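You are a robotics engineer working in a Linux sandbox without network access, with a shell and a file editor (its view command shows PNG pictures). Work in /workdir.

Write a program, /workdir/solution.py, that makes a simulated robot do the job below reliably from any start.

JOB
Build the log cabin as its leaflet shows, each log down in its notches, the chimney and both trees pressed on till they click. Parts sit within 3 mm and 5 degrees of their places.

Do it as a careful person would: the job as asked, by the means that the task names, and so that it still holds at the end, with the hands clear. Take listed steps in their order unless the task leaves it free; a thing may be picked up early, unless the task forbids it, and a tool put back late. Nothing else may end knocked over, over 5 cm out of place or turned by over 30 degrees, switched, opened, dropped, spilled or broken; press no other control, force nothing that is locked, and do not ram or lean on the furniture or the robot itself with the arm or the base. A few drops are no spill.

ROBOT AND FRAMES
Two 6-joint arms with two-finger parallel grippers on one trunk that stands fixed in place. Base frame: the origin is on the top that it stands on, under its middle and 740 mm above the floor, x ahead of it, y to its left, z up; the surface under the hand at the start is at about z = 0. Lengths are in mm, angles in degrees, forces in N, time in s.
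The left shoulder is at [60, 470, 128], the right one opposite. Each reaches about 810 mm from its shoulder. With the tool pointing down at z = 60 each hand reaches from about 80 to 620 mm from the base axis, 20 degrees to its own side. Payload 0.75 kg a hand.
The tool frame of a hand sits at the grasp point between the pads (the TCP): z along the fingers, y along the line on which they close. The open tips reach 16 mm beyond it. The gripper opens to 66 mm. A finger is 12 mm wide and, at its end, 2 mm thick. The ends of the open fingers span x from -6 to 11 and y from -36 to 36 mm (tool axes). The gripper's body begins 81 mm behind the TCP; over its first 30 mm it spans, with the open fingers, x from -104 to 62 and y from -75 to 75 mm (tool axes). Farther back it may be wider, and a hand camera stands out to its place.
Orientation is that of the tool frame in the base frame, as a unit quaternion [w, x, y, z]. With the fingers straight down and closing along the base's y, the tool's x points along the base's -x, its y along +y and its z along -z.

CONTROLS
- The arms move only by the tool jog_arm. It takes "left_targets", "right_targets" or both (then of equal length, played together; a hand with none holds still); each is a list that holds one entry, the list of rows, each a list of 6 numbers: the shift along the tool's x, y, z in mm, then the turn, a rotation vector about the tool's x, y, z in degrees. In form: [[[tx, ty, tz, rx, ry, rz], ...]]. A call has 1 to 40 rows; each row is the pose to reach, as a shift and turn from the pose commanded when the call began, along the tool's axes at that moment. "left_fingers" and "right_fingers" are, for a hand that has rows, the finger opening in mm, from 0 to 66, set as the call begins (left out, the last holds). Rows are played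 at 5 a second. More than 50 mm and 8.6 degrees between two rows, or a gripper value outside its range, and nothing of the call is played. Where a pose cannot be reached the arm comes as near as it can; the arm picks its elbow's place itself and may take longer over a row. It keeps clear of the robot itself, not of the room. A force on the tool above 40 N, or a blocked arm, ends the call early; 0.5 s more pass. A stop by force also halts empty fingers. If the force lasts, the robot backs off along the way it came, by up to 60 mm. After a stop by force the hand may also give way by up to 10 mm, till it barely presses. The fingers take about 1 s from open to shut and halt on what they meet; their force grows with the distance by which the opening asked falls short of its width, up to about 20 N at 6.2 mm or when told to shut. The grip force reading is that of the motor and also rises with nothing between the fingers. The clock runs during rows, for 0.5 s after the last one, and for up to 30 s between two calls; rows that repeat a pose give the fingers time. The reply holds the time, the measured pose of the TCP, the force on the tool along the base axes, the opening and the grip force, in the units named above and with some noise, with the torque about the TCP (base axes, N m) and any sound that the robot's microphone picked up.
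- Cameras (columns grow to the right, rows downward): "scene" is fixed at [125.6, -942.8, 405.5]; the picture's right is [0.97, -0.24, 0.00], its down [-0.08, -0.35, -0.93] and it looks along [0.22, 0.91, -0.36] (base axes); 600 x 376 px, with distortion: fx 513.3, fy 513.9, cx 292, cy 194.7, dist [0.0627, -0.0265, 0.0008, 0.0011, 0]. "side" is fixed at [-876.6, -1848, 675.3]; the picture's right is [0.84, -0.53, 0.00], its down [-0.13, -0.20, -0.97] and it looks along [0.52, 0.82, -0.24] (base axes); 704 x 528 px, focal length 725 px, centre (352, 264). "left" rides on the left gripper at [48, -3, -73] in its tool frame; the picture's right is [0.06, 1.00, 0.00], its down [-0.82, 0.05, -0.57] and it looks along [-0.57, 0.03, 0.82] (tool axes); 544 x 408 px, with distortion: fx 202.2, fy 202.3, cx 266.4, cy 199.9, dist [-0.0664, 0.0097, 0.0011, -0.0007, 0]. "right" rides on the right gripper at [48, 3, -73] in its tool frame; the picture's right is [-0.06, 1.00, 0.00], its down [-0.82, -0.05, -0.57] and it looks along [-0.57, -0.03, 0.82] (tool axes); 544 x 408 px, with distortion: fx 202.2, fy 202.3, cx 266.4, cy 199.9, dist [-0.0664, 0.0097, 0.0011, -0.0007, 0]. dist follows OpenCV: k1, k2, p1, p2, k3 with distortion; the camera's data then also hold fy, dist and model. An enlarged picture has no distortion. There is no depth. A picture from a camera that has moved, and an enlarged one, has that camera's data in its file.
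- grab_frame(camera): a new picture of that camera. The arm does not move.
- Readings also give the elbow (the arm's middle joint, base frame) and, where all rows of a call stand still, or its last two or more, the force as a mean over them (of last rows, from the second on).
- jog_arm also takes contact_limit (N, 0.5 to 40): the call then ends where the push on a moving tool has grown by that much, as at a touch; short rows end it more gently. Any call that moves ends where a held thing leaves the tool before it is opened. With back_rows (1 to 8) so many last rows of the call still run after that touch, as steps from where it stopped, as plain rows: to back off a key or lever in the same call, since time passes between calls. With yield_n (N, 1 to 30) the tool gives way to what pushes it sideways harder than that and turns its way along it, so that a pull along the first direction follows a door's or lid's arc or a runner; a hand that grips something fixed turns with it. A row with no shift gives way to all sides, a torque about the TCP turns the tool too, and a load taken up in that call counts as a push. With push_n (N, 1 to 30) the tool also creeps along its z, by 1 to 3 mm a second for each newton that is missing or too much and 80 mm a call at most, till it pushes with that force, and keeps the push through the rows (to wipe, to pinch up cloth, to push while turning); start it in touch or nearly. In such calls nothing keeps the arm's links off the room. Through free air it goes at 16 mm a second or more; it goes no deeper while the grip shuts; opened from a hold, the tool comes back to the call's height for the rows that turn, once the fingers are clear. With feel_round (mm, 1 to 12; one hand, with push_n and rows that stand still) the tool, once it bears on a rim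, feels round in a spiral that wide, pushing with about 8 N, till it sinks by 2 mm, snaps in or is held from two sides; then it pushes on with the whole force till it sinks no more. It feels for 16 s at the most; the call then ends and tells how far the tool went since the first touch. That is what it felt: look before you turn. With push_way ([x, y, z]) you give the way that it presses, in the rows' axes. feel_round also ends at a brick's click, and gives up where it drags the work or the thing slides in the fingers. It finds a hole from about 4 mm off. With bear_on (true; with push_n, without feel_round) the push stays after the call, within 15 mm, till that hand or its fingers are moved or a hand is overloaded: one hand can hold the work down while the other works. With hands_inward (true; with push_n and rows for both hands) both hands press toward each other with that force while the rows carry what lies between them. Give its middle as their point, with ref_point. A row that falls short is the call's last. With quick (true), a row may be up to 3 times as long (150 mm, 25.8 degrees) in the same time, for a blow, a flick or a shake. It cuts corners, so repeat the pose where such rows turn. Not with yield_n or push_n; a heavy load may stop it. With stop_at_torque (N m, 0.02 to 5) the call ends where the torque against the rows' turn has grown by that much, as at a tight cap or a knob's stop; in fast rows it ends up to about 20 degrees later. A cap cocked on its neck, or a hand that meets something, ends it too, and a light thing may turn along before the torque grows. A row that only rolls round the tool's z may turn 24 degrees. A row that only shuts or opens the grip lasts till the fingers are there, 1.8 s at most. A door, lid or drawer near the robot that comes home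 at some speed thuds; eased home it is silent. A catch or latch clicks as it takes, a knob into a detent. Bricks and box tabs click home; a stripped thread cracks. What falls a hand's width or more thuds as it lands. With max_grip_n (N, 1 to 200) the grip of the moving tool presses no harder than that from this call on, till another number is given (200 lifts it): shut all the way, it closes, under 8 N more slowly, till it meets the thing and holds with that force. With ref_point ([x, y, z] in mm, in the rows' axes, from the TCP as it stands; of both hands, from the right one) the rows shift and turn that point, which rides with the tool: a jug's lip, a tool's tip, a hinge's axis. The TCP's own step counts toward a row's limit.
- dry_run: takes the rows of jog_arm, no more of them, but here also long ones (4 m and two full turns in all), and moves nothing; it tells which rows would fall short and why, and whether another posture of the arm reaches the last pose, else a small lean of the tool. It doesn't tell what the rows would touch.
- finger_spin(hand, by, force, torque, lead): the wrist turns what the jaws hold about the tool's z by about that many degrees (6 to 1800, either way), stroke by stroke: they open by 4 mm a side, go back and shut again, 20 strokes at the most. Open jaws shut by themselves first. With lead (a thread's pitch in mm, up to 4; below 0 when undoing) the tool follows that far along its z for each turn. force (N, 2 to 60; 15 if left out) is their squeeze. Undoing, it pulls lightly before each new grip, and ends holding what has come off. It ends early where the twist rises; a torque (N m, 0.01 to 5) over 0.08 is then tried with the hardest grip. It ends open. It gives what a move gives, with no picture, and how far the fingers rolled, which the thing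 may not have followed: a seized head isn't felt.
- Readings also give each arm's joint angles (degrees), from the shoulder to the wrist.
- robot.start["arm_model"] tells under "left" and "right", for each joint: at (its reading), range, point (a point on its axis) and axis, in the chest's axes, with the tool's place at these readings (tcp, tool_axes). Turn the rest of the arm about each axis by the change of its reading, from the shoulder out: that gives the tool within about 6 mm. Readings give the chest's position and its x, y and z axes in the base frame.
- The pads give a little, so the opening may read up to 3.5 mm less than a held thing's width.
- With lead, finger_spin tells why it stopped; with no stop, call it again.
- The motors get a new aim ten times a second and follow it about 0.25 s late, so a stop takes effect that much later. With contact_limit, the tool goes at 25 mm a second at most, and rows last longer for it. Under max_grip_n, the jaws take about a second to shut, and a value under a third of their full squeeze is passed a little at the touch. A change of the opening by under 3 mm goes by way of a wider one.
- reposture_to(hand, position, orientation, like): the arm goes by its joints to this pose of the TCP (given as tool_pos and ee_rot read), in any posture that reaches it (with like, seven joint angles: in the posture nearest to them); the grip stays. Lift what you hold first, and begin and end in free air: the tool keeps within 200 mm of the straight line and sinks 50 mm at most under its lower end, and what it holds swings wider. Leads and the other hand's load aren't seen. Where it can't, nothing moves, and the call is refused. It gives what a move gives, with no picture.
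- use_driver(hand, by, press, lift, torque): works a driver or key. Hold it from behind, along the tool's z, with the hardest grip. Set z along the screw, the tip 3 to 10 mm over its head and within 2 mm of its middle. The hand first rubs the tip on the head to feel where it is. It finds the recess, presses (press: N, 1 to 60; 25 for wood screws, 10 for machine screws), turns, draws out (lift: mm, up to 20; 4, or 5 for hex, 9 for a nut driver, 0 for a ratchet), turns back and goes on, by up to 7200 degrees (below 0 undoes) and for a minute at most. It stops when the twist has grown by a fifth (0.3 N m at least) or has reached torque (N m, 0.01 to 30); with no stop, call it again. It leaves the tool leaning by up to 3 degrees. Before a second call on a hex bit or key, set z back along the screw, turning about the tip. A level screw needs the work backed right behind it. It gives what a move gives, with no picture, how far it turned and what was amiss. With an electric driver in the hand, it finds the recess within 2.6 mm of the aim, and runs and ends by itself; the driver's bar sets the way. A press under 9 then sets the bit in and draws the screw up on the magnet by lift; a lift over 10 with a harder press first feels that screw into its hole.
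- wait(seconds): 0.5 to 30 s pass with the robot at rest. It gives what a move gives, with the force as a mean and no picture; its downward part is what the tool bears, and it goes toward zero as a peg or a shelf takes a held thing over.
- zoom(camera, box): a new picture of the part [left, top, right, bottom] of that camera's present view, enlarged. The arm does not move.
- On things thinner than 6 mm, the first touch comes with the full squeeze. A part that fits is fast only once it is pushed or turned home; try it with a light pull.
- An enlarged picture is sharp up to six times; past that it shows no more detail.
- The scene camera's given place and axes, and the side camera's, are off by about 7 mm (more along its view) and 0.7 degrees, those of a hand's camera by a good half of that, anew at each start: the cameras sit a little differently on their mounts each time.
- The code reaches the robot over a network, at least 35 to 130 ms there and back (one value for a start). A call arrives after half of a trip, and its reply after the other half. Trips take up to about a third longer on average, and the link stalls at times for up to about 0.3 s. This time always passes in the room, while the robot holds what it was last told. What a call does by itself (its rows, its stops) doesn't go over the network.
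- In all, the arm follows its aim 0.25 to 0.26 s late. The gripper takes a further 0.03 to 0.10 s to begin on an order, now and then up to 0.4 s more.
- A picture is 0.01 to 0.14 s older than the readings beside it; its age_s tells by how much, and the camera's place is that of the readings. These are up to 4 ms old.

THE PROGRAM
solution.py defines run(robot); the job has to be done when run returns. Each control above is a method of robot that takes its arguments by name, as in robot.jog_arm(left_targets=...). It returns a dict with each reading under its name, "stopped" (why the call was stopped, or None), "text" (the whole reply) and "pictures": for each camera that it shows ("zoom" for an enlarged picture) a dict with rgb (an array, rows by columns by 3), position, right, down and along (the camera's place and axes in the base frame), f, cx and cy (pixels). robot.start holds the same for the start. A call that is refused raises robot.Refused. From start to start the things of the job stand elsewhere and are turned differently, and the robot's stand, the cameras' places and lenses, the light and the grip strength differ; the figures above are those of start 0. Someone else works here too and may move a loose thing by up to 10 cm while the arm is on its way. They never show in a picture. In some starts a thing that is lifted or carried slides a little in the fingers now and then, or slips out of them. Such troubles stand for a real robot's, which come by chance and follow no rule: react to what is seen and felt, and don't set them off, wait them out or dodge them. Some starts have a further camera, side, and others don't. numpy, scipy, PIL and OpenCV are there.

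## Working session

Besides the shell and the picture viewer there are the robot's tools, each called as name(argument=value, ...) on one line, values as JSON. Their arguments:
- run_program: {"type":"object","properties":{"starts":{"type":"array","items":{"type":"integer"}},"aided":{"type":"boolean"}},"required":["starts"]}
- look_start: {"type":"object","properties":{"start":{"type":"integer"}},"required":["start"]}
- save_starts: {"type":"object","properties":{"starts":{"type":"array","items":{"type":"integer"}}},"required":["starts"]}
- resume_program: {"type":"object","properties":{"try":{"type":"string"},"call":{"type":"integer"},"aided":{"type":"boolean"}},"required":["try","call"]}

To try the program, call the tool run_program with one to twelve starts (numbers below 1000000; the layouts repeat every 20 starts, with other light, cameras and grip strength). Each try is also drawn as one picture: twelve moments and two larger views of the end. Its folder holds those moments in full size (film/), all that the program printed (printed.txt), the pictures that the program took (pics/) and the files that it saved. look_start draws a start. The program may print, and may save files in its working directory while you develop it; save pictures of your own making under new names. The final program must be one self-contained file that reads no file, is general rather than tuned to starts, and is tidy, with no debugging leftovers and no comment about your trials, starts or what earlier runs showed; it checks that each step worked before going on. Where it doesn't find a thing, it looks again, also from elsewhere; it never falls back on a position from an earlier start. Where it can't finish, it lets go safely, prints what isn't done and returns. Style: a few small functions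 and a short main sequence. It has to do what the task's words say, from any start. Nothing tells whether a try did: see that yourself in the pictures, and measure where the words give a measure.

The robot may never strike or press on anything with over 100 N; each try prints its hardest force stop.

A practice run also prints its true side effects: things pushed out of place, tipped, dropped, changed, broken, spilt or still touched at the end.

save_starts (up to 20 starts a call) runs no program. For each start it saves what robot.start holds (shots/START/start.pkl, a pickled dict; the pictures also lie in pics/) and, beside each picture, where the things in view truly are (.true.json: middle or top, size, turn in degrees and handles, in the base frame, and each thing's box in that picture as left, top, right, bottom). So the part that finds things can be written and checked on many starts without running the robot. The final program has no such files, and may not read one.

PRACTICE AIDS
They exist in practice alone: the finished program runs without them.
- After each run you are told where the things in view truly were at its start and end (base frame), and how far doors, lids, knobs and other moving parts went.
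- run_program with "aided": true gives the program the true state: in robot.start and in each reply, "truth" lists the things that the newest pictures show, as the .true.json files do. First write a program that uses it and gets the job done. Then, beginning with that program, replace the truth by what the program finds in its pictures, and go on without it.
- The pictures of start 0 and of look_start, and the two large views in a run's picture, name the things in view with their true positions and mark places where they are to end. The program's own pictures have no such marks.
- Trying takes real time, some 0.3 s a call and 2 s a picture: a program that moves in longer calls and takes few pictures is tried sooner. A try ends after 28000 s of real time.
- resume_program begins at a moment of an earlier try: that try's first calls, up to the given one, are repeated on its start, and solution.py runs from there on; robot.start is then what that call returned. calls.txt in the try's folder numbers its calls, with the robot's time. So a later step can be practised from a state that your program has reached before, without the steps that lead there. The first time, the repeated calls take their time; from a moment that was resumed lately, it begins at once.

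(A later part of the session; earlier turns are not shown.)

```bash
cd /workdir; cat src/30_arm.py src/40_bench.py
```

```text
# ---------------------------------------------------------------- the arms

DOWN = turn(y=180)
PAD = 6  # the middle of the pads lies this far beyond the TCP
WRIST, REACH = (0, 0, -200), 586
MAST = np.linspace((0, 0, 40), (-280, 0, 500), 10)
ELBOW_ROOM = 545  # farther out to the side there may be a wall
FINGER_TIP = np.vstack([box((-1.4, 7.9), (0, 1.5), (15.4,)), box((-12.4, 16.6), (2.3, 17), (-22.6,))])
FINGER_ROOT = np.vstack([box((-14, 18), (0.5, 18), (-20,)), box((-24, 29), (0.5, 24), (-34,)),
                         box((-28, 29), (0.5, 24), (-55,)), box((-22, 22), (0.5, 28), (-81,))])
PALM = [box((-26, 30), (-75, 75), (-115, -79)), box((-110, 36), (-30, 30), (-200, -90)),
        box((36, 66), (-20, 20), (-98, -64))]


class Interrupted(Exception):
    """A step did not go as planned and has to be taken up again."""


class Arm(Body):
    """One arm. Its pose is the true one of the hand; its moves allow for the sag and friction of the joints."""

    def __init__(self, robot, side):
        super().__init__()
        self.robot, self.side, self.sign = robot, side, 1 if side == "left" else -1
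        model, chest = robot.start["arm_model"][side], np.array(robot.start["chest position"])
        self.used = used = norm(model["axis"], axis=1) > 0.5
        self.zero, self.limits = np.array(model["at"])[used], np.array(model["range"])[used]
        self.points, self.axes = np.array(model["point"])[used] + chest, unit(np.array(model["axis"])[used])
        self.home = frame(model["tcp"] + chest, *model["tool_axes"])
        picture = robot.start["pictures"][side]
        mount = frame(*(picture[key] for key in ("position", "right", "down", "along")))
        self.camera = Body(None, inv(self.tool(robot.start)) @ mount, self)
        self.colours = palette(picture["rgb"])
        self.tips = [Body(Shape([(FINGER, FINGER_TIP * [1, s, 1])], 1.5), parent=self) for s in (-1, 1)]
        self.roots = [Body(Shape([(FINGER, FINGER_ROOT * [1, s, 1])], 10), parent=self) for s in (-1, 1)]
        self.palm = Body(Shape([(FINGER, corners) for corners in PALM], 15), parent=self)
        self.other = self.load = self.origin = None
        self.clicked = False
        self.readings = self.last_seen = self.zero  # the joint angles as read, now and at the last picture
        self.bias = np.zeros((2, 6))  # true angles less those read: a steady share, and one that changes with posture
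        self.heading = np.zeros(6)  # the way each joint last turned
        self.read(robot.start)
        self.command = self.readings + self.play(self.readings)[0]  # the angles that the motors aim at

    @property
    def angles(self):
        return self.readings + self.bias.sum(0)

    @property
    def gripper(self):
        return [body for body in (*self.tips, *self.roots, self.palm, self.load) if body]

    def twists(self):
        return np.tile(hinges(*self.chain(self.angles)[1:]), (2, 1))

    def nudge(self, errors):
        self.bias = self.bias + np.reshape(errors, (2, 6))
        self.local = self.chain(self.angles)[0]

    def tool(self, reply):
        T = shift(*reply[self.side + "_tool_pos"])
        T[:3, :3] = Rotation.from_quat(np.roll(reply[self.side + "_ee_rot"], -1)).as_matrix()
        return T

    def chain(self, angles):
        """The tool's pose and the joints' points and axes at these angles."""
        T, points, axes = np.eye(4), [], []
        for point, axis, change in zip(self.points, self.axes, angles - self.zero):
            points.append(apply(T, point))
            axes.append(T[:3, :3] @ axis)
            joint = turn(*axis * change)
            joint[:3, 3] = point - joint[:3, :3] @ point
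            T = T @ joint
        return T @ self.home, np.array(points), np.array(axes)

    def solve(self, pose, angles):
        for _ in range(30):
            T, points, axes = self.chain(angles)
            miss = np.r_[pose[:3, 3] - T[:3, 3], motion_of(pose @ inv(T))[3:]]
            if abs(miss).max() < 0.005:
                break
            step = np.linalg.solve(np.c_[np.radians(np.cross(axes, T[:3, 3] - points)), axes].T, miss)
            angles = angles + step * min(1, 25 / abs(step).max())
        return angles

    def stretch(self, pose):
        return norm(apply(pose, WRIST) - self.points[1])

    def raised(self, pose, height):
        """The pose moved up to at least this height, and drawn in as far as the arm's length asks."""
        pose = shift(z=max(height - pose[2, 3], 0)) @ pose
        x, y, z = apply(pose, WRIST) - self.points[1]
        excess = max(1 - np.sqrt(max(REACH ** 2 - z ** 2, 1e4)) / np.hypot(x, y), 0)
        return shift(-x * excess, -y * excess) @ pose

    def posture(self, pose):
        """Joint angles that reach the pose well within the joints' ranges, or None."""
        if not 170 < self.stretch(pose) < REACH + 1:
            return None
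        x, y, _ = apply(pose, WRIST) - self.points[0]
        bearing = np.degrees(np.arctan2(y, x))
        roll = (yaw_of(pose @ turn(z=90)) - 90 - bearing + 180) % 360 - 180
        angles = self.solve(pose, np.array([-self.sign * bearing, 0, 100, 0, 70, self.sign * roll]))
        angles[5] = (angles[5] + 180) % 360 - 180
        inside = (angles > self.limits[:, 0] + 8).all() and (angles < self.limits[:, 1] - 8).all()
        reached, limb = abs(between(self.chain(angles)[0], pose)).max() < 0.1, self.limb(angles)
        clear = abs(limb[0, 1]) < ELBOW_ROOM and cdist(limb, MAST).min() > 135
        return angles if inside and reached and clear and angles[4] > 15 and angles[2] > 25 else None

    def limb(self, angles):
        """Points along the arm from the elbow to the TCP."""
        pose, points, _ = self.chain(angles)
        wrist = apply(pose, WRIST)
        return np.vstack([np.linspace(points[2], wrist, 5), np.linspace(wrist, pose[:3, 3], 4)[1:]])

    def crowds(self, angles):
        """Whether the arm at these angles would be too near the other."""
        return cdist(self.limb(angles), self.other.limb(self.other.angles)).min() < 170

    def read(self, reply):
        self.readings = self.solve(self.tool(reply), np.array(reply[self.side + "_joint angles"])[self.used])
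        self.local = self.chain(self.angles)[0]
        self.spread(reply[self.side + "_width"])

    def spread(self, width):
        self.width = width
        for finger, s in zip(self.tips + self.roots, (-1, 1, -1, 1)):
            finger.local = shift(y=s * width / 2)

    def view(self, picture):
        return View(picture, self.camera, self.gripper + self.other.gripper, self.colours)

    def picture(self, body=None):
        """A new view, enlarged round the body if one is given."""
        if body is None:
            return self.view(self.robot.grab_frame(camera=self.side)["pictures"][self.side])
        wide, target = self.view(self.robot.start["pictures"][self.side]), apply(body.pose, body.shape.middle)
        half = wide.size / wide.size[0] * np.clip(wide.K[0, 0] * (60 + body.shape.radius) / norm(target - wide.eye), 50, 240)
        middle = wide.project([target])[0].clip(half, wide.size - half)
        reply = self.robot.zoom(camera=self.side, box=[int(edge) for edge in (*middle - half, *middle + half)])
        return self.view(reply["pictures"]["zoom"])

    def play(self, angles):
        """The middle and half the width of each joint's dead band, as command less reading."""
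        _, points, axes = self.chain(angles)
        lever = np.cross(axes[1], points[1] - points[2])[2] / 1000
        return (np.array([0, -0.6 - 3.3 * lever, -0.27, 0, 0, 0]),
                np.array([0.15, max(0.8 + 1.6 * lever, 0.5), 0.39, 0.2, 0.34, 0.17]))

    def row(self, angles, heading):
        """The row that brings joints that turn this way to these true angles."""
        sag, half = self.play(angles)
        aim = angles - self.bias.sum(0) + sag + heading * half
        return between(self.chain(self.command)[0], self.chain(aim)[0])

    def follow(self, path, fingers=None, trust=0.0):
        """Go through a list of true joint angles, one a row.

        trust is the share of what the move falls short by that later moves make up for; 0 if it may end in touch.
        """
        for goals in np.array_split(path, 1 + len(path) // 28):
            rows = []
            still = abs(goals - self.angles).max(0) < 0.08
            for before, goal in zip([self.angles, *goals], goals):
                self.heading = np.where(still | (goal == before), self.heading, np.sign(goal - before))
                rows = rows or [self.row(self.angles, np.where(still, 1, 0.8) * self.heading)]
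                rows.append(self.row(goal, self.heading))
            self.jog(rows + rows[-1:], fingers)
        self.command = self.command - trust * (path[-1] - self.angles)

    def jog(self, rows, fingers=None, **options):
        if fingers is not None:
            options[self.side + "_fingers"] = float(np.clip(fingers, 0, 66))
        aim = self.chain(self.command)[0] @ motion(rows[-1])
        try:
            reply = self.robot.jog_arm(**{self.side + "_targets": [np.asarray(rows, float).tolist()]}, **options)
        except self.robot.Refused as refusal:
            raise Interrupted(refusal) from None
        self.read(reply)
        self.other.read(reply)
        self.command = self.solve(aim, self.readings)
        self.clicked |= any(line.startswith("heard") and ("snap" in line or "click" in line) for line in reply["text"].splitlines())
        fell_short = "out of reach" in reply["text"]
        for arm in [self, self.other] if reply["stopped"] else [self] if fell_short or "push_n" in options else []:
            arm.command = arm.readings
        if (reply["stopped"] or fell_short) and "push_n" not in options:
            raise Interrupted(reply["stopped"] or "the arm fell short")
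        return reply

    def reaches(self, pose, width):
        """Whether the hand keeps clear of the arm's own foot at this pose and opening."""
        if not self.cramped(pose):
            return True
        if abs(self.width - width) > 1:
            self.grip(width)
        nearer = shift(*3 * unit((self.points[0] - pose[:3, 3]) * [1, 1, 0])) @ pose
        rows = [self.row(self.solve(shift(z=z) @ nearer, self.posture(pose)), 0).tolist() for z in (60, -3)]
        return "short" not in self.robot.dry_run(**{self.side + "_targets": [rows]})["text"]

    def cramped(self, pose):
        return norm(pose[:2, 3] - self.points[0, :2]) < 185

    def grip(self, width):
        self.jog(np.zeros((1, 6)), width)

    def paced(self, corners, step):
        """Rows along a list of joint angles, at most step mm apart and slower at both ends."""
        fine = np.vstack([np.linspace(a, b, 2 + int(abs(b - a).max() / 4))[:-1] for a, b in zip(corners, corners[1:])]
                         + [corners[-1]])
        poses = [self.chain(angles)[0] for angles in fine]
        moves = np.array([between(a, b) for a, b in zip(poses, poses[1:])])
        gone = np.r_[0, np.maximum(norm(moves[:, :3], axis=1) / step, norm(moves[:, 3:], axis=1) / 6).cumsum()]
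        ramp = np.arange(1, int(gone[-1] + min(gone[-1], 2)) + 2)
        marks = np.minimum(np.minimum(ramp, ramp[::-1]), 3).cumsum()
        return np.column_stack([np.interp(marks / marks[-1] * gone[-1], gone, column) for column in fine.T])

    def line(self, start, end):
        """Joint angles along the straight way from one set of angles to a pose."""
        origin, corners = self.chain(start)[0], [start]
        way = between(origin, end)
        for share in np.linspace(0, 1, 2 + int(norm(way[:3]) / 8))[1:]:
            corners.append(self.solve(origin @ motion(way * share), corners[-1]))
        return corners

    def move(self, pose, fingers=None, step=15, trust=0.0):
        self.follow(self.paced(self.line(self.angles, pose), step), fingers, trust)

    def backed_off(self, pose, height):
        """The pose this much higher, reached without sweeping the fingers sideways."""
        across = pose[:3, 1]
        way = [0, 0, 1] - across[2] * across
        return self.raised(shift(*way[:2] / way[2] * min(height, 25)) @ pose, pose[2, 3] + height)

    def rise(self, height):
        if self.load:
            return self.move(self.raised(self.pose, self.pose[2, 3] + height))
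        first = self.line(self.angles, self.backed_off(self.pose, 24))
        self.follow(self.paced(first + self.line(first[-1], self.backed_off(self.pose, height)), 15))

    def is_at(self, pose, within):
        body = self.load or self.tips[0]
        aside, above = misfit(body, pose @ body.local)
        return aside < within and abs(above) < 1 + within

    def settle(self, pose, within, tries=3):
        """Come down to the pose, each joint always from the same side, till the readings show the hand there."""
        for _ in range(tries):
            if not self.is_at(pose, within):
                goal = self.solve(pose, self.angles)
                top = self.solve(shift(z=6) @ pose, goal)
                back = top - np.where(abs(goal - top) > 0.12, np.sign(goal - top), 1) * [0.2, 0, 0.3, 0.4, 0.3, 0.5]
                self.follow([back, back, (back + top) / 2, top, (top + goal) / 2, goal], trust=0.7)
                dev('  settle', pose[:3, 3] - self.pose[:3, 3], norm(between(self.pose, pose)[3:]))  #DEV


# ---------------------------------------------------------------- what is where

STEADY_BIAS, PASSING_BIAS = (1.2, 0.8, 0.8, 3, 2.5, 4), np.full(6, 0.25)  # degrees at each joint
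MOUNT_SLACK = (4, 4, 5, 0.4, 0.4, 0.4)
DRIFT = np.array([0.15, 0.15, 0.1, 0.02, 0.02, 0.1])  # of a part, from one picture to the next
LEVEL = np.array([1, 1, 0, 0, 0, 1])


class Part(Body):
    """A part of the kit. It lies loose, or rides on a hand or on the base."""

    def __init__(self, kind, pose=np.eye(4)):
        super().__init__(kind.shape, pose)
        self.kind, self.found, self.quality = kind, False, 0


class Seat(Body):
    """The place that the leaflet gives to a part."""

    def __init__(self, kind, local, parent):
        super().__init__(kind.shape, local, parent)
        self.kind, self.part = kind, None


class Bench:
    """All that the pictures have shown of the hands, the base and the parts."""

    def __init__(self, robot):
        self.arms = left, right = Arm(robot, "left"), Arm(robot, "right")
        left.other, right.other = right, left
        self.base, self.parts = Part(BASE), [Part(kind) for kind, _ in LEAFLET]
        roof = next(part for part in self.parts if part.kind is ROOF)
        self.seats = [Seat(kind, place, roof if kind is CHIMNEY else self.base) for kind, place in LEAFLET]
        self.belief = Belief({**dict.fromkeys(self.arms, np.r_[STEADY_BIAS, PASSING_BIAS]),
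                              **dict.fromkeys([left.camera, right.camera], MOUNT_SLACK),
                              **dict.fromkeys([self.base] + self.parts, np.zeros(6))})
        for arm in self.arms:
            Fit(arm.view(robot.start["pictures"][arm.side]), arm.tips, self.belief)

    @property
    def known(self):
        return [part for part in [self.base] + self.parts if part.found and (self.base.found or not part.rides_on(self.base))]

    @property
    def standing(self):
        return [part for part in self.known if part.parent not in self.arms]

    @property
    def loose(self):
        return [part for part in self.standing if part not in [self.base] + [seat.part for seat in self.seats]]

    @property
    def missing(self):
        return [part for part in [self.base] + self.parts if not part.found]

    def look(self, arm, target=None):
        """Take a picture, enlarged round the target if there is one, and correct hands and parts by it."""
        for moved in self.arms:
            kept = np.exp(-abs(moved.readings - moved.last_seen).max() / 50)
            self.belief.loosen(moved, np.kron([0, np.sqrt(1.005 - kept ** 2)], PASSING_BIAS), np.repeat([1, kept], 6))
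            moved.nudge(moved.bias * [[0], [kept - 1]])
            moved.last_seen = moved.readings
        for part in self.known:
            self.belief.loosen(part, DRIFT * (LEVEL if part is self.base else 1))
        pose = arm.pose  #DEV
        fit = Fit(arm.picture(target), self.known or arm.tips, self.belief)
        if self.base.found: dev('look', arm.side, between(pose, arm.pose), 'base', fit.support(self.base), int(fit.seen(self.base)), 'all', fit.support(*self.known), int(fit.seen(*self.known)), 'surprise', int(getattr(fit, 'surprise', 0)), *[f'{b.kind.name}:{fit.support(b):.2f}' for b in self.known if fit.seen(b) > 60 and fit.support(b) < .6], state=(self, [fit.view], arm.load))  #DEV
        return fit

    def confirm(self, fit, part, slack):
        """Whether the picture bears the part out, where it was or within the slack of that."""
        if not fit.doubts(part, 0.7):
            return True
        before = self.belief.snapshot()
        self.belief.loosen(part, slack)
        pose = part.pose  #DEV
        support = Fit(fit.view, [part], self.belief, self.known).support(part)
        dev('CONFIRM', part.kind.name, fit.support(part), int(fit.seen(part)), support, between(pose, part.pose))  #DEV
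        if support > max(0.65, fit.support(part) + 0.12):
            return True
        restore(before)
        return fit.support(part) > 0.45

    def survey(self, arm):
        """Take a picture, forget the loose parts that it belies and take note of the missing ones that it shows."""
        fit = self.look(arm)
        for part in self.loose + [self.base] * self.base.found:
            part.found = not fit.doubts(part, 0.5)
        if not self.base.found:
            self.find_base(fit.view)
        colours = {part.shape.colour for part in self.missing if self.base.found}
        for colour, patch in patches(fit.view, self.known, colours):
            if patch.whole and in_work_area(patch.at_height(20)):
                self.recognise(arm, patch, colour)

    def judge(self, guesses, view, patch, slack):
        """Fit each guess to the view and give the one that best explains that and the patch."""
        for guess in guesses:
            fit = Fit(view, [guess], Belief({guess: slack}), self.known)
            guess.quality = fit.support(guess) * min(patch.share_on(guess) + 0.05, 1)
            dev('  guess', guess.kind.name, guess.quality, fit.support(guess), int(fit.seen(guess)), patch.score(guess.shape, guess.pose[None])[0], guess.pose[:3, 3], yaw_of(guess.pose), guess.pose[2, 2])  #DEV
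        return max(guesses, key=attrgetter("quality"))

    def find_base(self, view):
        for _, patch in islice(patches(view, self.known, [GRASS]), 1):
            pose = lay(BASE.shape, patch, BASE.rests[0])
            best = self.judge([Part(BASE, pose @ way) for way in BASE.nearly], view, patch, (10, 10, 10, 3, 3, 5))
            if best.quality > 0.75:
                self.admit(self.base, shift(*best.pose[:2, 3]) @ turn(z=yaw_of(best.pose)), view, (0, 0, 0))

    def recognise(self, arm, patch, colour):
        """Tell from an enlarged picture which part the patch is and how it lies."""
        kinds = dict.fromkeys(kind for kind, _ in LEAFLET if kind.shape.colour == colour)
        guesses = [Part(kind, lay(kind.shape, patch, shift(z=FLOOR) @ rest)) for kind in kinds for rest in kind.rests]
        guesses = [g for g in guesses if patch.score(g.shape, g.pose[None])[0] > -0.1 and patch.share_on(g) > 0.5]
        if not guesses:
            return
        view = arm.picture(guesses[0])
        best = self.judge(guesses, view, patch, (6, 6, 8, 2, 2, 3))
        places = [part for part in self.missing + self.loose if part.kind is best.kind]
        part = min(places, key=lambda part: part.found * part.quality, default=best)
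        if best.quality > max(0.6, part.found * part.quality) and places and all(gap(best, p) > -4 for p in self.known):
            pose, part.quality = way_round(best, view), best.quality
            laid_out = shift(*pose[:2, 3], FLOOR) @ turn(z=yaw_of(pose)) @ part.kind.rests[0]
            if pose[2, 2] > 0.99 and not part.pose[:3, 3].any():
                self.admit(part, laid_out, view, (2, 0.1, 0.1))
            else:
                self.admit(part, pose, view, (8, 3, 3))
            dev('FOUND', part.kind.name, part.quality, part.pose[:3, 3], yaw_of(part.pose), part.pose[2, 2], state=(self, [view], part))  #DEV

    def admit(self, part, pose, view, slack):
        part.put(pose)
        part.found = True
        self.belief.loosen(part, (150, 150, *slack, 45), 0)
        Fit(view, [part], self.belief, self.known, (16, 6, 0))


def way_round(part, view):
    """The part's pose, turned so that its pale details fall where the view shows them."""
    ways = [Part(part.kind, part.pose @ variant) for variant in part.kind.nearly]
    details = [apply(way.pose, middle) for way in ways for colour, _, middle, _ in part.shape.pieces if colour == PEG]
    if not details:
        return part.pose
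    shown, rays = tint(view.rgb[view.cells(view.project(details))])[:, 2], unit(details - view.eye)
    return min(ways, key=lambda way: abs(view.colours[cast(view.eye, rays, [way])[2], 2] - shown).sum()).pose
```

```bash
cd /workdir; cat src/50_plan.py src/60_task.py
```

```text
# ---------------------------------------------------------------- planning moves

FAR = 20  # gaps beyond this many mm don't matter


def gap(a, b):
    """About how far apart two bodies are."""
    A, B = a.pose, b.pose
    p, q = apply(A, a.shape.corners), apply(B, b.shape.corners)
    if max((p.min(0) - q.max(0)).max(), (q.min(0) - p.max(0)).max()) > FAR:
        return FAR
    T = inv(A) @ B
    return min(FAR, a.shape.distance(apply(T, b.shape.cloud)).min(), b.shape.distance(apply(inv(T), a.shape.cloud)).min())


def ghost(arm, pose, width=None, loaded=False):
    """The bodies of the gripper as they would stand at this pose and opening."""
    hand, present = Body(None, pose), arm.width
    arm.spread(width or present)
    bodies = [Body(body.shape, body.local, hand) for body in arm.gripper if loaded or body is not arm.load]
    arm.spread(present)
    return bodies


def room(arm, pose, obstacles, width=None, loaded=True):
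    """The least gap between the obstacles and the gripper at this pose."""
    bodies = ghost(arm, pose, width, loaded)
    palm_height = arm.palm.shape.heights(pose).min() - 2 * FLOOR
    return min(palm_height, *(gap(body, obstacle) for body in bodies for obstacle in obstacles))


def travel(bench, arm, pose, fingers=None, first_right=True):
    """Go to the pose, passing over what is in the way. With first right, the other hand makes room."""
    start, end = arm.pose, arm.posture(pose)
    if end is None:
        raise Interrupted("a pose is out of reach")
    if first_right and any(map(arm.crowds, np.linspace(arm.angles, end, 6)[2:])):
        park(bench, arm.other)
    obstacles, width = bench.standing + arm.other.gripper, max(arm.width, fingers or 0)
    wanted = min(FAR, room(arm, start, obstacles, width), room(arm, pose, obstacles, width)) - 1.5
    for height in np.arange(min(start[2, 3], pose[2, 3]), 400, 20):
        first, last = arm.line(arm.angles, arm.raised(start, height)), arm.line(end, arm.raised(pose, height))[::-1]
        way = arm.paced([first[-1], last[0]], 20)
        if all(room(arm, arm.chain(angles)[0], obstacles, width) > min(FAR - 1, wanted + 5 * min(i, len(way) - 1 - i))
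               for i, angles in enumerate(way)):
            dev('travel', arm.side, pose[:3, 3], 'height', height)  #DEV
            return arm.follow(arm.paced(first + last, 30 if arm.load else 40), fingers, trust=1)
    raise Interrupted("there is no free way")


def lookout(arm, x, y, z, yaw=0):
    return arm.raised(shift(x, y, z) @ turn(z=yaw) @ DOWN, z)


def park(bench, arm):
    """Take the hand out of the other's way."""
    if arm.pose[1, 3] * arm.sign < 280 or arm.pose[2, 3] < 200:
        travel(bench, arm, lookout(arm, 280, 340 * arm.sign, 290), first_right=False)


def watch(bench, arm, seat):
    """Put the free hand where its camera sees the seat past the other hand, which hovers over that."""
    part = Body(seat.shape, shift(z=seat.kind.depth) @ seat.pose)
    bodies, options = [part, *bench.standing, *ghost(arm.other, shift(z=-25) @ arm.other.pose)], []
    for azimuth, distance, pitch in product((40, 30, 20, 10, 55, 70, 85), (350, 300, 410), (73, 60)):
        sight = turn(z=-azimuth * arm.sign) @ turn(y=27)
        eye, pose = apply(bench.base.pose, (0, 10, 70)) - distance * sight[:3, 0], sight @ turn(y=-pitch) @ DOWN
        pose[:3, 3] = eye - pose[:3, :3] @ arm.camera.local[:3, 3]
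        angles = arm.posture(pose)
        if angles is not None and not arm.crowds(angles) and not arm.cramped(shift(*eye)):
            hidden = np.mean(cast(eye, unit(apply(part.pose, part.shape.core) - eye), bodies)[1] != 0)
            options.append((4 * hidden + abs(azimuth - 40) / 15 + abs(distance - 350) / 50 + (73 - pitch) / 10, pose))
    if not options:
        raise Interrupted("there is no place to watch from")
    pose = min(options, key=itemgetter(0))[1]
    if norm(arm.pose[:3, 3] - pose[:3, 3]) > 30:
        travel(bench, arm, pose, 66, first_right=False)


def holds(kind):
    """Poses of the hand on a part of this kind, in the part's axes, each with a cost."""
    tip = FINGER_TIP[FINGER_TIP[:, 2] > 0]
    for grip, lean, flip in product(kind.grips, range(-50, 51, 10), (0, 180)):
        hand = turn(y=lean) @ DOWN @ turn(z=flip)
        pad, end = apply(hand, (tip[:, 0].mean(), 0, PAD)), apply(hand, tip)
        cost = (lean / 20) ** 2 + abs(grip[0, 3]) / 10 + 150 * (1 - grip[2, 2]) + 5 * abs(grip[1, 3]) * (kind is PANEL)
        yield grip @ shift(-pad[0], 0, -end[:, 2].min()) @ hand, cost


def effort(arm, pose, obstacles, width, floor=0):
    """How awkward it is for the arm to work at this pose; infinite if it can't."""
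    angles, above = arm.posture(pose), shift(z=30) @ pose
    if angles is None or arm.stretch(above) > REACH - 2:
        return np.inf
    tips = arm.tips[0].shape.heights(pose).min() - abs(pose[2, 1]) * width / 2
    free = min(tips - floor + 4, room(arm, pose, obstacles, width), room(arm, arm.backed_off(pose, 30), obstacles, width))
    return np.inf if free < 0.5 else overreach(arm, above) + (angles[5] / 120) ** 4 + (angles[3] / 60) ** 2 + 20 / free ** 2


def overreach(arm, pose):
    return (max(arm.stretch(pose) - 545, 0) / 20) ** 2


def opening(arm, part):
    return part.kind.width + (8 if arm.cramped(part.pose) or abs(part.pose[2, 2]) < 0.8 else 14)


def plan(bench, part, goal):
    """The cost, arm, way round and hold that best serve to bring the part to the goal in one go; else None."""
    kind, others = part.kind, [body for body in bench.standing if body is not part]
    ways, floor = [part.pose @ variant for variant in kind.alike], part.shape.heights(part.pose).min()
    options = [(cost + overreach(arm, shift(z=30) @ goal @ hold), cost + 6 * (part.pose[1, 3] * arm.sign < -80), arm, hold)
               for arm in bench.arms for hold, cost in holds(kind)]
    best = (np.inf,)
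    for least, cost, arm, hold in sorted(options, key=itemgetter(0)):
        picks = [way for way in ways if least < best[0] and (way @ hold)[2, 2] < -0.55 and arm.stretch(way @ hold) < REACH]
        cost += effort(arm, goal @ hold, others, kind.width + 8) if picks else np.inf
        for way in picks[::1 + len(picks) // 9]:
            total = cost + effort(arm, way @ hold, others, opening(arm, part), floor) if cost < best[0] else np.inf
            if total < best[0] and arm.reaches(way @ hold, opening(arm, part)):
                best = total, arm, way, hold
    if len(best) > 1: dev('PLAN', kind.name, best[0], best[1].side, 'hold', best[3][:3, 3], 'z', (goal @ best[3])[:3, 2], 'x', (goal @ best[3])[:3, 0], best[1].posture(best[2] @ best[3]).round(), best[1].posture(goal @ best[3]).round())  #DEV
    return best if len(best) > 1 else None


def stopovers(bench, kind):
    """Poses just above the lawn in front of the cabin, where both hands can take a part anew."""
    turns = (0, 180, 90, -90) if kind is PANEL else (0,)
    return [bench.base.pose @ shift(0, -61, PLATE_TOP + 4) @ turn(z=yaw) @ kind.rests[0] for yaw in turns]


def choose(bench, seat):
    """A part for the seat and the plan to take it: straight there if that can be, else to a stopover."""
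    beside = 3 * seat.pose[:2, 3] - 2 * bench.base.pose[:2, 3]
    parts = [part for part in bench.loose if part.kind is seat.kind and bench.base.found]
    for part in sorted(parts, key=lambda part: norm(part.pose[:2, 3] - beside) + 30 * gap(part, bench.base)):
        for goals in [seat.pose], stopovers(bench, seat.kind):
            plans = list(filter(None, (plan(bench, part, goal) for goal in goals)))
            if plans:
                return part, *min(plans, key=itemgetter(0))[1:]
    raise Interrupted(f"no hand can take the {seat.kind.name} as it lies" if parts else f"no {seat.kind.name} is to be seen")


# ---------------------------------------------------------------- the steps

GRIPPED = np.array([1.5, 0.5, 1.5, 3, 1.5, 0.7])  # how far a part may shift and turn as the fingers shut
SLID = np.array([4, 0.2, 3, 0.5, 4, 0.3])  # and how far on its way
NUDGED = np.array([5, 5, 4, 4, 4, 4])
LOOKOUTS = [(270, 130, 270), (305, 365, 300), (410, 340, 270), (400, 130, 270), (220, 230, 270), (340, 460, 300)]
ATTEMPTS = 7


def calibrate(bench, arm):
    """Learn the errors of the arm's joints from views of the base that differ more and more."""
    bench.base.found = False
    for x, y, z, yaw in [(290, 70, 270, 0), (290, 130, 270, 0), (300, 170, 230, -50)]:
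        with suppress(Interrupted):
            park(bench, arm.other)
            travel(bench, arm, lookout(arm, x, 35 + y * arm.sign, z, yaw * arm.sign), 66)
            view = bench.look(arm).view
            if not bench.base.found:
                bench.find_base(view)
    dev('BIAS', arm.bias.sum(0), bench.belief.doubt(arm)[:6])  #DEV


def search(bench):
    """Look from one place after another, first where they last were, till the base and all parts are found."""
    places = [(bench.arms[int(y < 0)], x, y, 280) for x, y in (part.pose[:2, 3] for part in bench.missing) if x]
    places += [(arm, x, 35 + y * arm.sign, z)
               for arm, (x, y, z) in [*product(bench.arms, LOOKOUTS[:3]), *product(bench.arms[::-1], LOOKOUTS[3:])]]
    for arm, *place in places:
        if bench.missing and not arm.load:
            with suppress(Interrupted):
                park(bench, arm.other)
                travel(bench, arm, lookout(arm, *place), 66)
                bench.survey(arm)


def lose(part):
    part.found = False
    raise Interrupted(f"the {part.kind.name} is not where it was")


def fetch(bench, seat):
    """Pick up a part for the seat."""
    part, arm, way, hold = choose(bench, seat)
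    part.put(way)
    above = part.shape.heights(way).max() - (way @ hold)[2, 3] + 24
    travel(bench, arm, arm.backed_off(way @ hold, above + 40), opening(arm, part))
    bench.belief.loosen(part, NUDGED * LEVEL / 3)
    for height, trust in (above, 1), (2, 0), (None, None):
        if bench.look(arm).doubts(part, 0.5):
            lose(part)
        if height:
            arm.move(arm.backed_off(part.pose @ hold, height), step=12, trust=trust)
    arm.settle(part.pose @ hold, 1.3)
    arm.grip(0)
    dev('GRIPPED', arm.width, between(part.pose @ hold, arm.pose))  #DEV
    if not -6 < arm.width - part.kind.width < 4:
        arm.grip(opening(arm, part))
        lose(part)
    x, _, z, _, pitch, _ = motion_of(inv(arm.pose) @ part.pose @ hold)
    arm.origin = arm.pose, part.shape.heights(part.pose).min()
    arm.load, part.parent, part.local = part, arm, motion([x, 0, z, 0, pitch, 0]) @ inv(hold)
    bench.belief.loosen(part, GRIPPED, 0)
    arm.rise(25)
    return arm


def inspect(bench, arm, part, slack):
    """Measure the part and the cabin with both hands' cameras, and tell whether both bear the part out."""
    bench.belief.loosen(part, slack)
    before = part.local  #DEV
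    borne_out = []
    for looker, target in [(arm.other, part), (arm, None)]:
        fit = bench.look(looker, target)
        if not bench.confirm(fit, bench.base, NUDGED * LEVEL):
            lose(bench.base)
        borne_out.append(bench.confirm(fit, part, 2 * SLID if arm.load else NUDGED))
    dev('inspect', between(before, part.local), 'doubt', bench.belief.doubt(part), borne_out)  #DEV
    return all(borne_out)


def align(bench, arm, seat):
    """Bring the held part to just above where it would meet its seat."""
    part = arm.load

    def over(height):
        return shift(z=part.kind.depth + height) @ seat.pose @ inv(part.local)

    travel(bench, arm, arm.raised(over(25), 0))
    watch(bench, arm.other, seat)
    inspect(bench, arm, part, SLID)
    arm.move(over(7), trust=1)
    for within in np.linspace(0.8, 1.4, 5):
        inspect(bench, arm, part, SLID / 4)
        dev('OVER', between(over(3) @ part.local, part.pose))  #DEV
        if arm.is_at(over(3), within):
            return
        arm.settle(over(3), within - 0.1)


def lower(bench, arm, seat):
    """Bring the held part straight down, pressing it on if it is to click, and tell whether it went home."""
    part, arm.clicked = arm.load, False
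    arm.move(shift(z=seat.pose[2, 3] - part.pose[2, 3] - 2) @ arm.pose, step=5)
    inspect(bench, arm, part, SLID / 2)
    dev('DOWN', between(seat.pose, part.pose), arm.clicked)  #DEV
    for force in (8, 12, 16) if part.kind.clicks and part.pose[2, 3] - seat.pose[2, 3] < 7 else ():
        if not arm.clicked:
            reply = arm.jog(np.zeros((8, 6)), push_n=force, push_way=(-arm.pose[2, :3]).tolist())
            dev('PUSH', force, between(seat.pose, part.pose), reply['stopped'], [l for l in reply['text'].split('\n') if not l.startswith((arm.other.side, 'chest'))])  #DEV
    return part.kind.clicks and arm.clicked or part.pose[2, 3] - seat.pose[2, 3] < 2.5


def release(bench, arm):
    """Open the fingers and take them up clear of the part."""
    part = arm.load
    arm.grip(part.kind.width + 8)
    part.put(part.pose)
    arm.load = None
    bench.belief.loosen(part, NUDGED / 3, 0)
    arm.rise(part.shape.heights(part.pose).max() - arm.pose[2, 3] + 40)


def place(bench, arm, seat):
    """Set the held part into its seat, let go and see that it sits there."""
    part = arm.load
    align(bench, arm, seat)
    if not lower(bench, arm, seat):
        raise Interrupted(f"the {part.kind.name} did not go down")
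    release(bench, arm)
    part.put(part.pose, seat.parent)
    inspect(bench, arm, part, np.zeros(6))
    dev('PLACED', part.kind.name, between(seat.pose, part.pose))  #DEV
    seat.part = part


def set_down(bench, arm, pose, floor):
    """Put the held part down below this pose of the hand, on a floor of that height."""
    park(bench, arm.other)
    travel(bench, arm, arm.raised(pose, pose[2, 3] + floor + 20 - arm.load.shape.heights(pose @ arm.load.local).min()))
    bench.look(arm)
    arm.move(shift(z=floor - 1 - arm.load.shape.heights(arm.load.pose).min()) @ arm.pose, step=5)
    release(bench, arm)


def can_bring(bench, arm, goal):
    """Whether the hand can bring its part to the goal as it holds it."""
    pose = goal @ inv(arm.load.local)
    return arm.posture(pose) is not None and room(arm, pose, bench.standing, loaded=False) > -1


def advance(bench, seat):
    """Bring a part into the seat, or else to a place from which it can be taken better."""
    arm = next((arm for arm in bench.arms if arm.load), None) or fetch(bench, seat)
    if can_bring(bench, arm, seat.pose):
        return place(bench, arm, seat)
    for goal in stopovers(bench, seat.kind):
        if can_bring(bench, arm, goal):
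            return set_down(bench, arm, goal @ inv(arm.load.local), PLATE_TOP)
    set_down(bench, arm, *arm.origin)


def recover(bench):
    """Note what has left the fingers, and lift the hands off the work."""
    for arm in bench.arms:
        with suppress(Interrupted):
            if arm.pose[2, 3] < 190:
                arm.rise(40)
        if arm.load and arm.width < arm.load.kind.width / 2:
            arm.load.put(arm.load.pose)
            arm.load.found, arm.load = False, None


def fill(bench, seat):
    """Try till a part sits in the seat, and tell whether one does."""
    for _ in range(ATTEMPTS):
        try:
            advance(bench, seat)
        except Interrupted as reason:
            dev('INTERRUPTED', reason)  #DEV
            recover(bench)
            search(bench)
        if seat.part:
            return True
    return False


def withdraw(bench):
    for arm in bench.arms:
        with suppress(Interrupted):
            if arm.load:
                set_down(bench, arm, *arm.origin)
            park(bench, arm)


def run(robot):
    bench = Bench(robot)
    for arm in bench.arms[::-1]:
        calibrate(bench, arm)
    search(bench)
    for seat in bench.seats:
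        if not fill(bench, seat):
            break
    withdraw(bench)
    undone = [seat.kind.name for seat in bench.seats if not seat.part]
    print("Not done: " + ", ".join(undone) if undone else "The cabin is built.")
```

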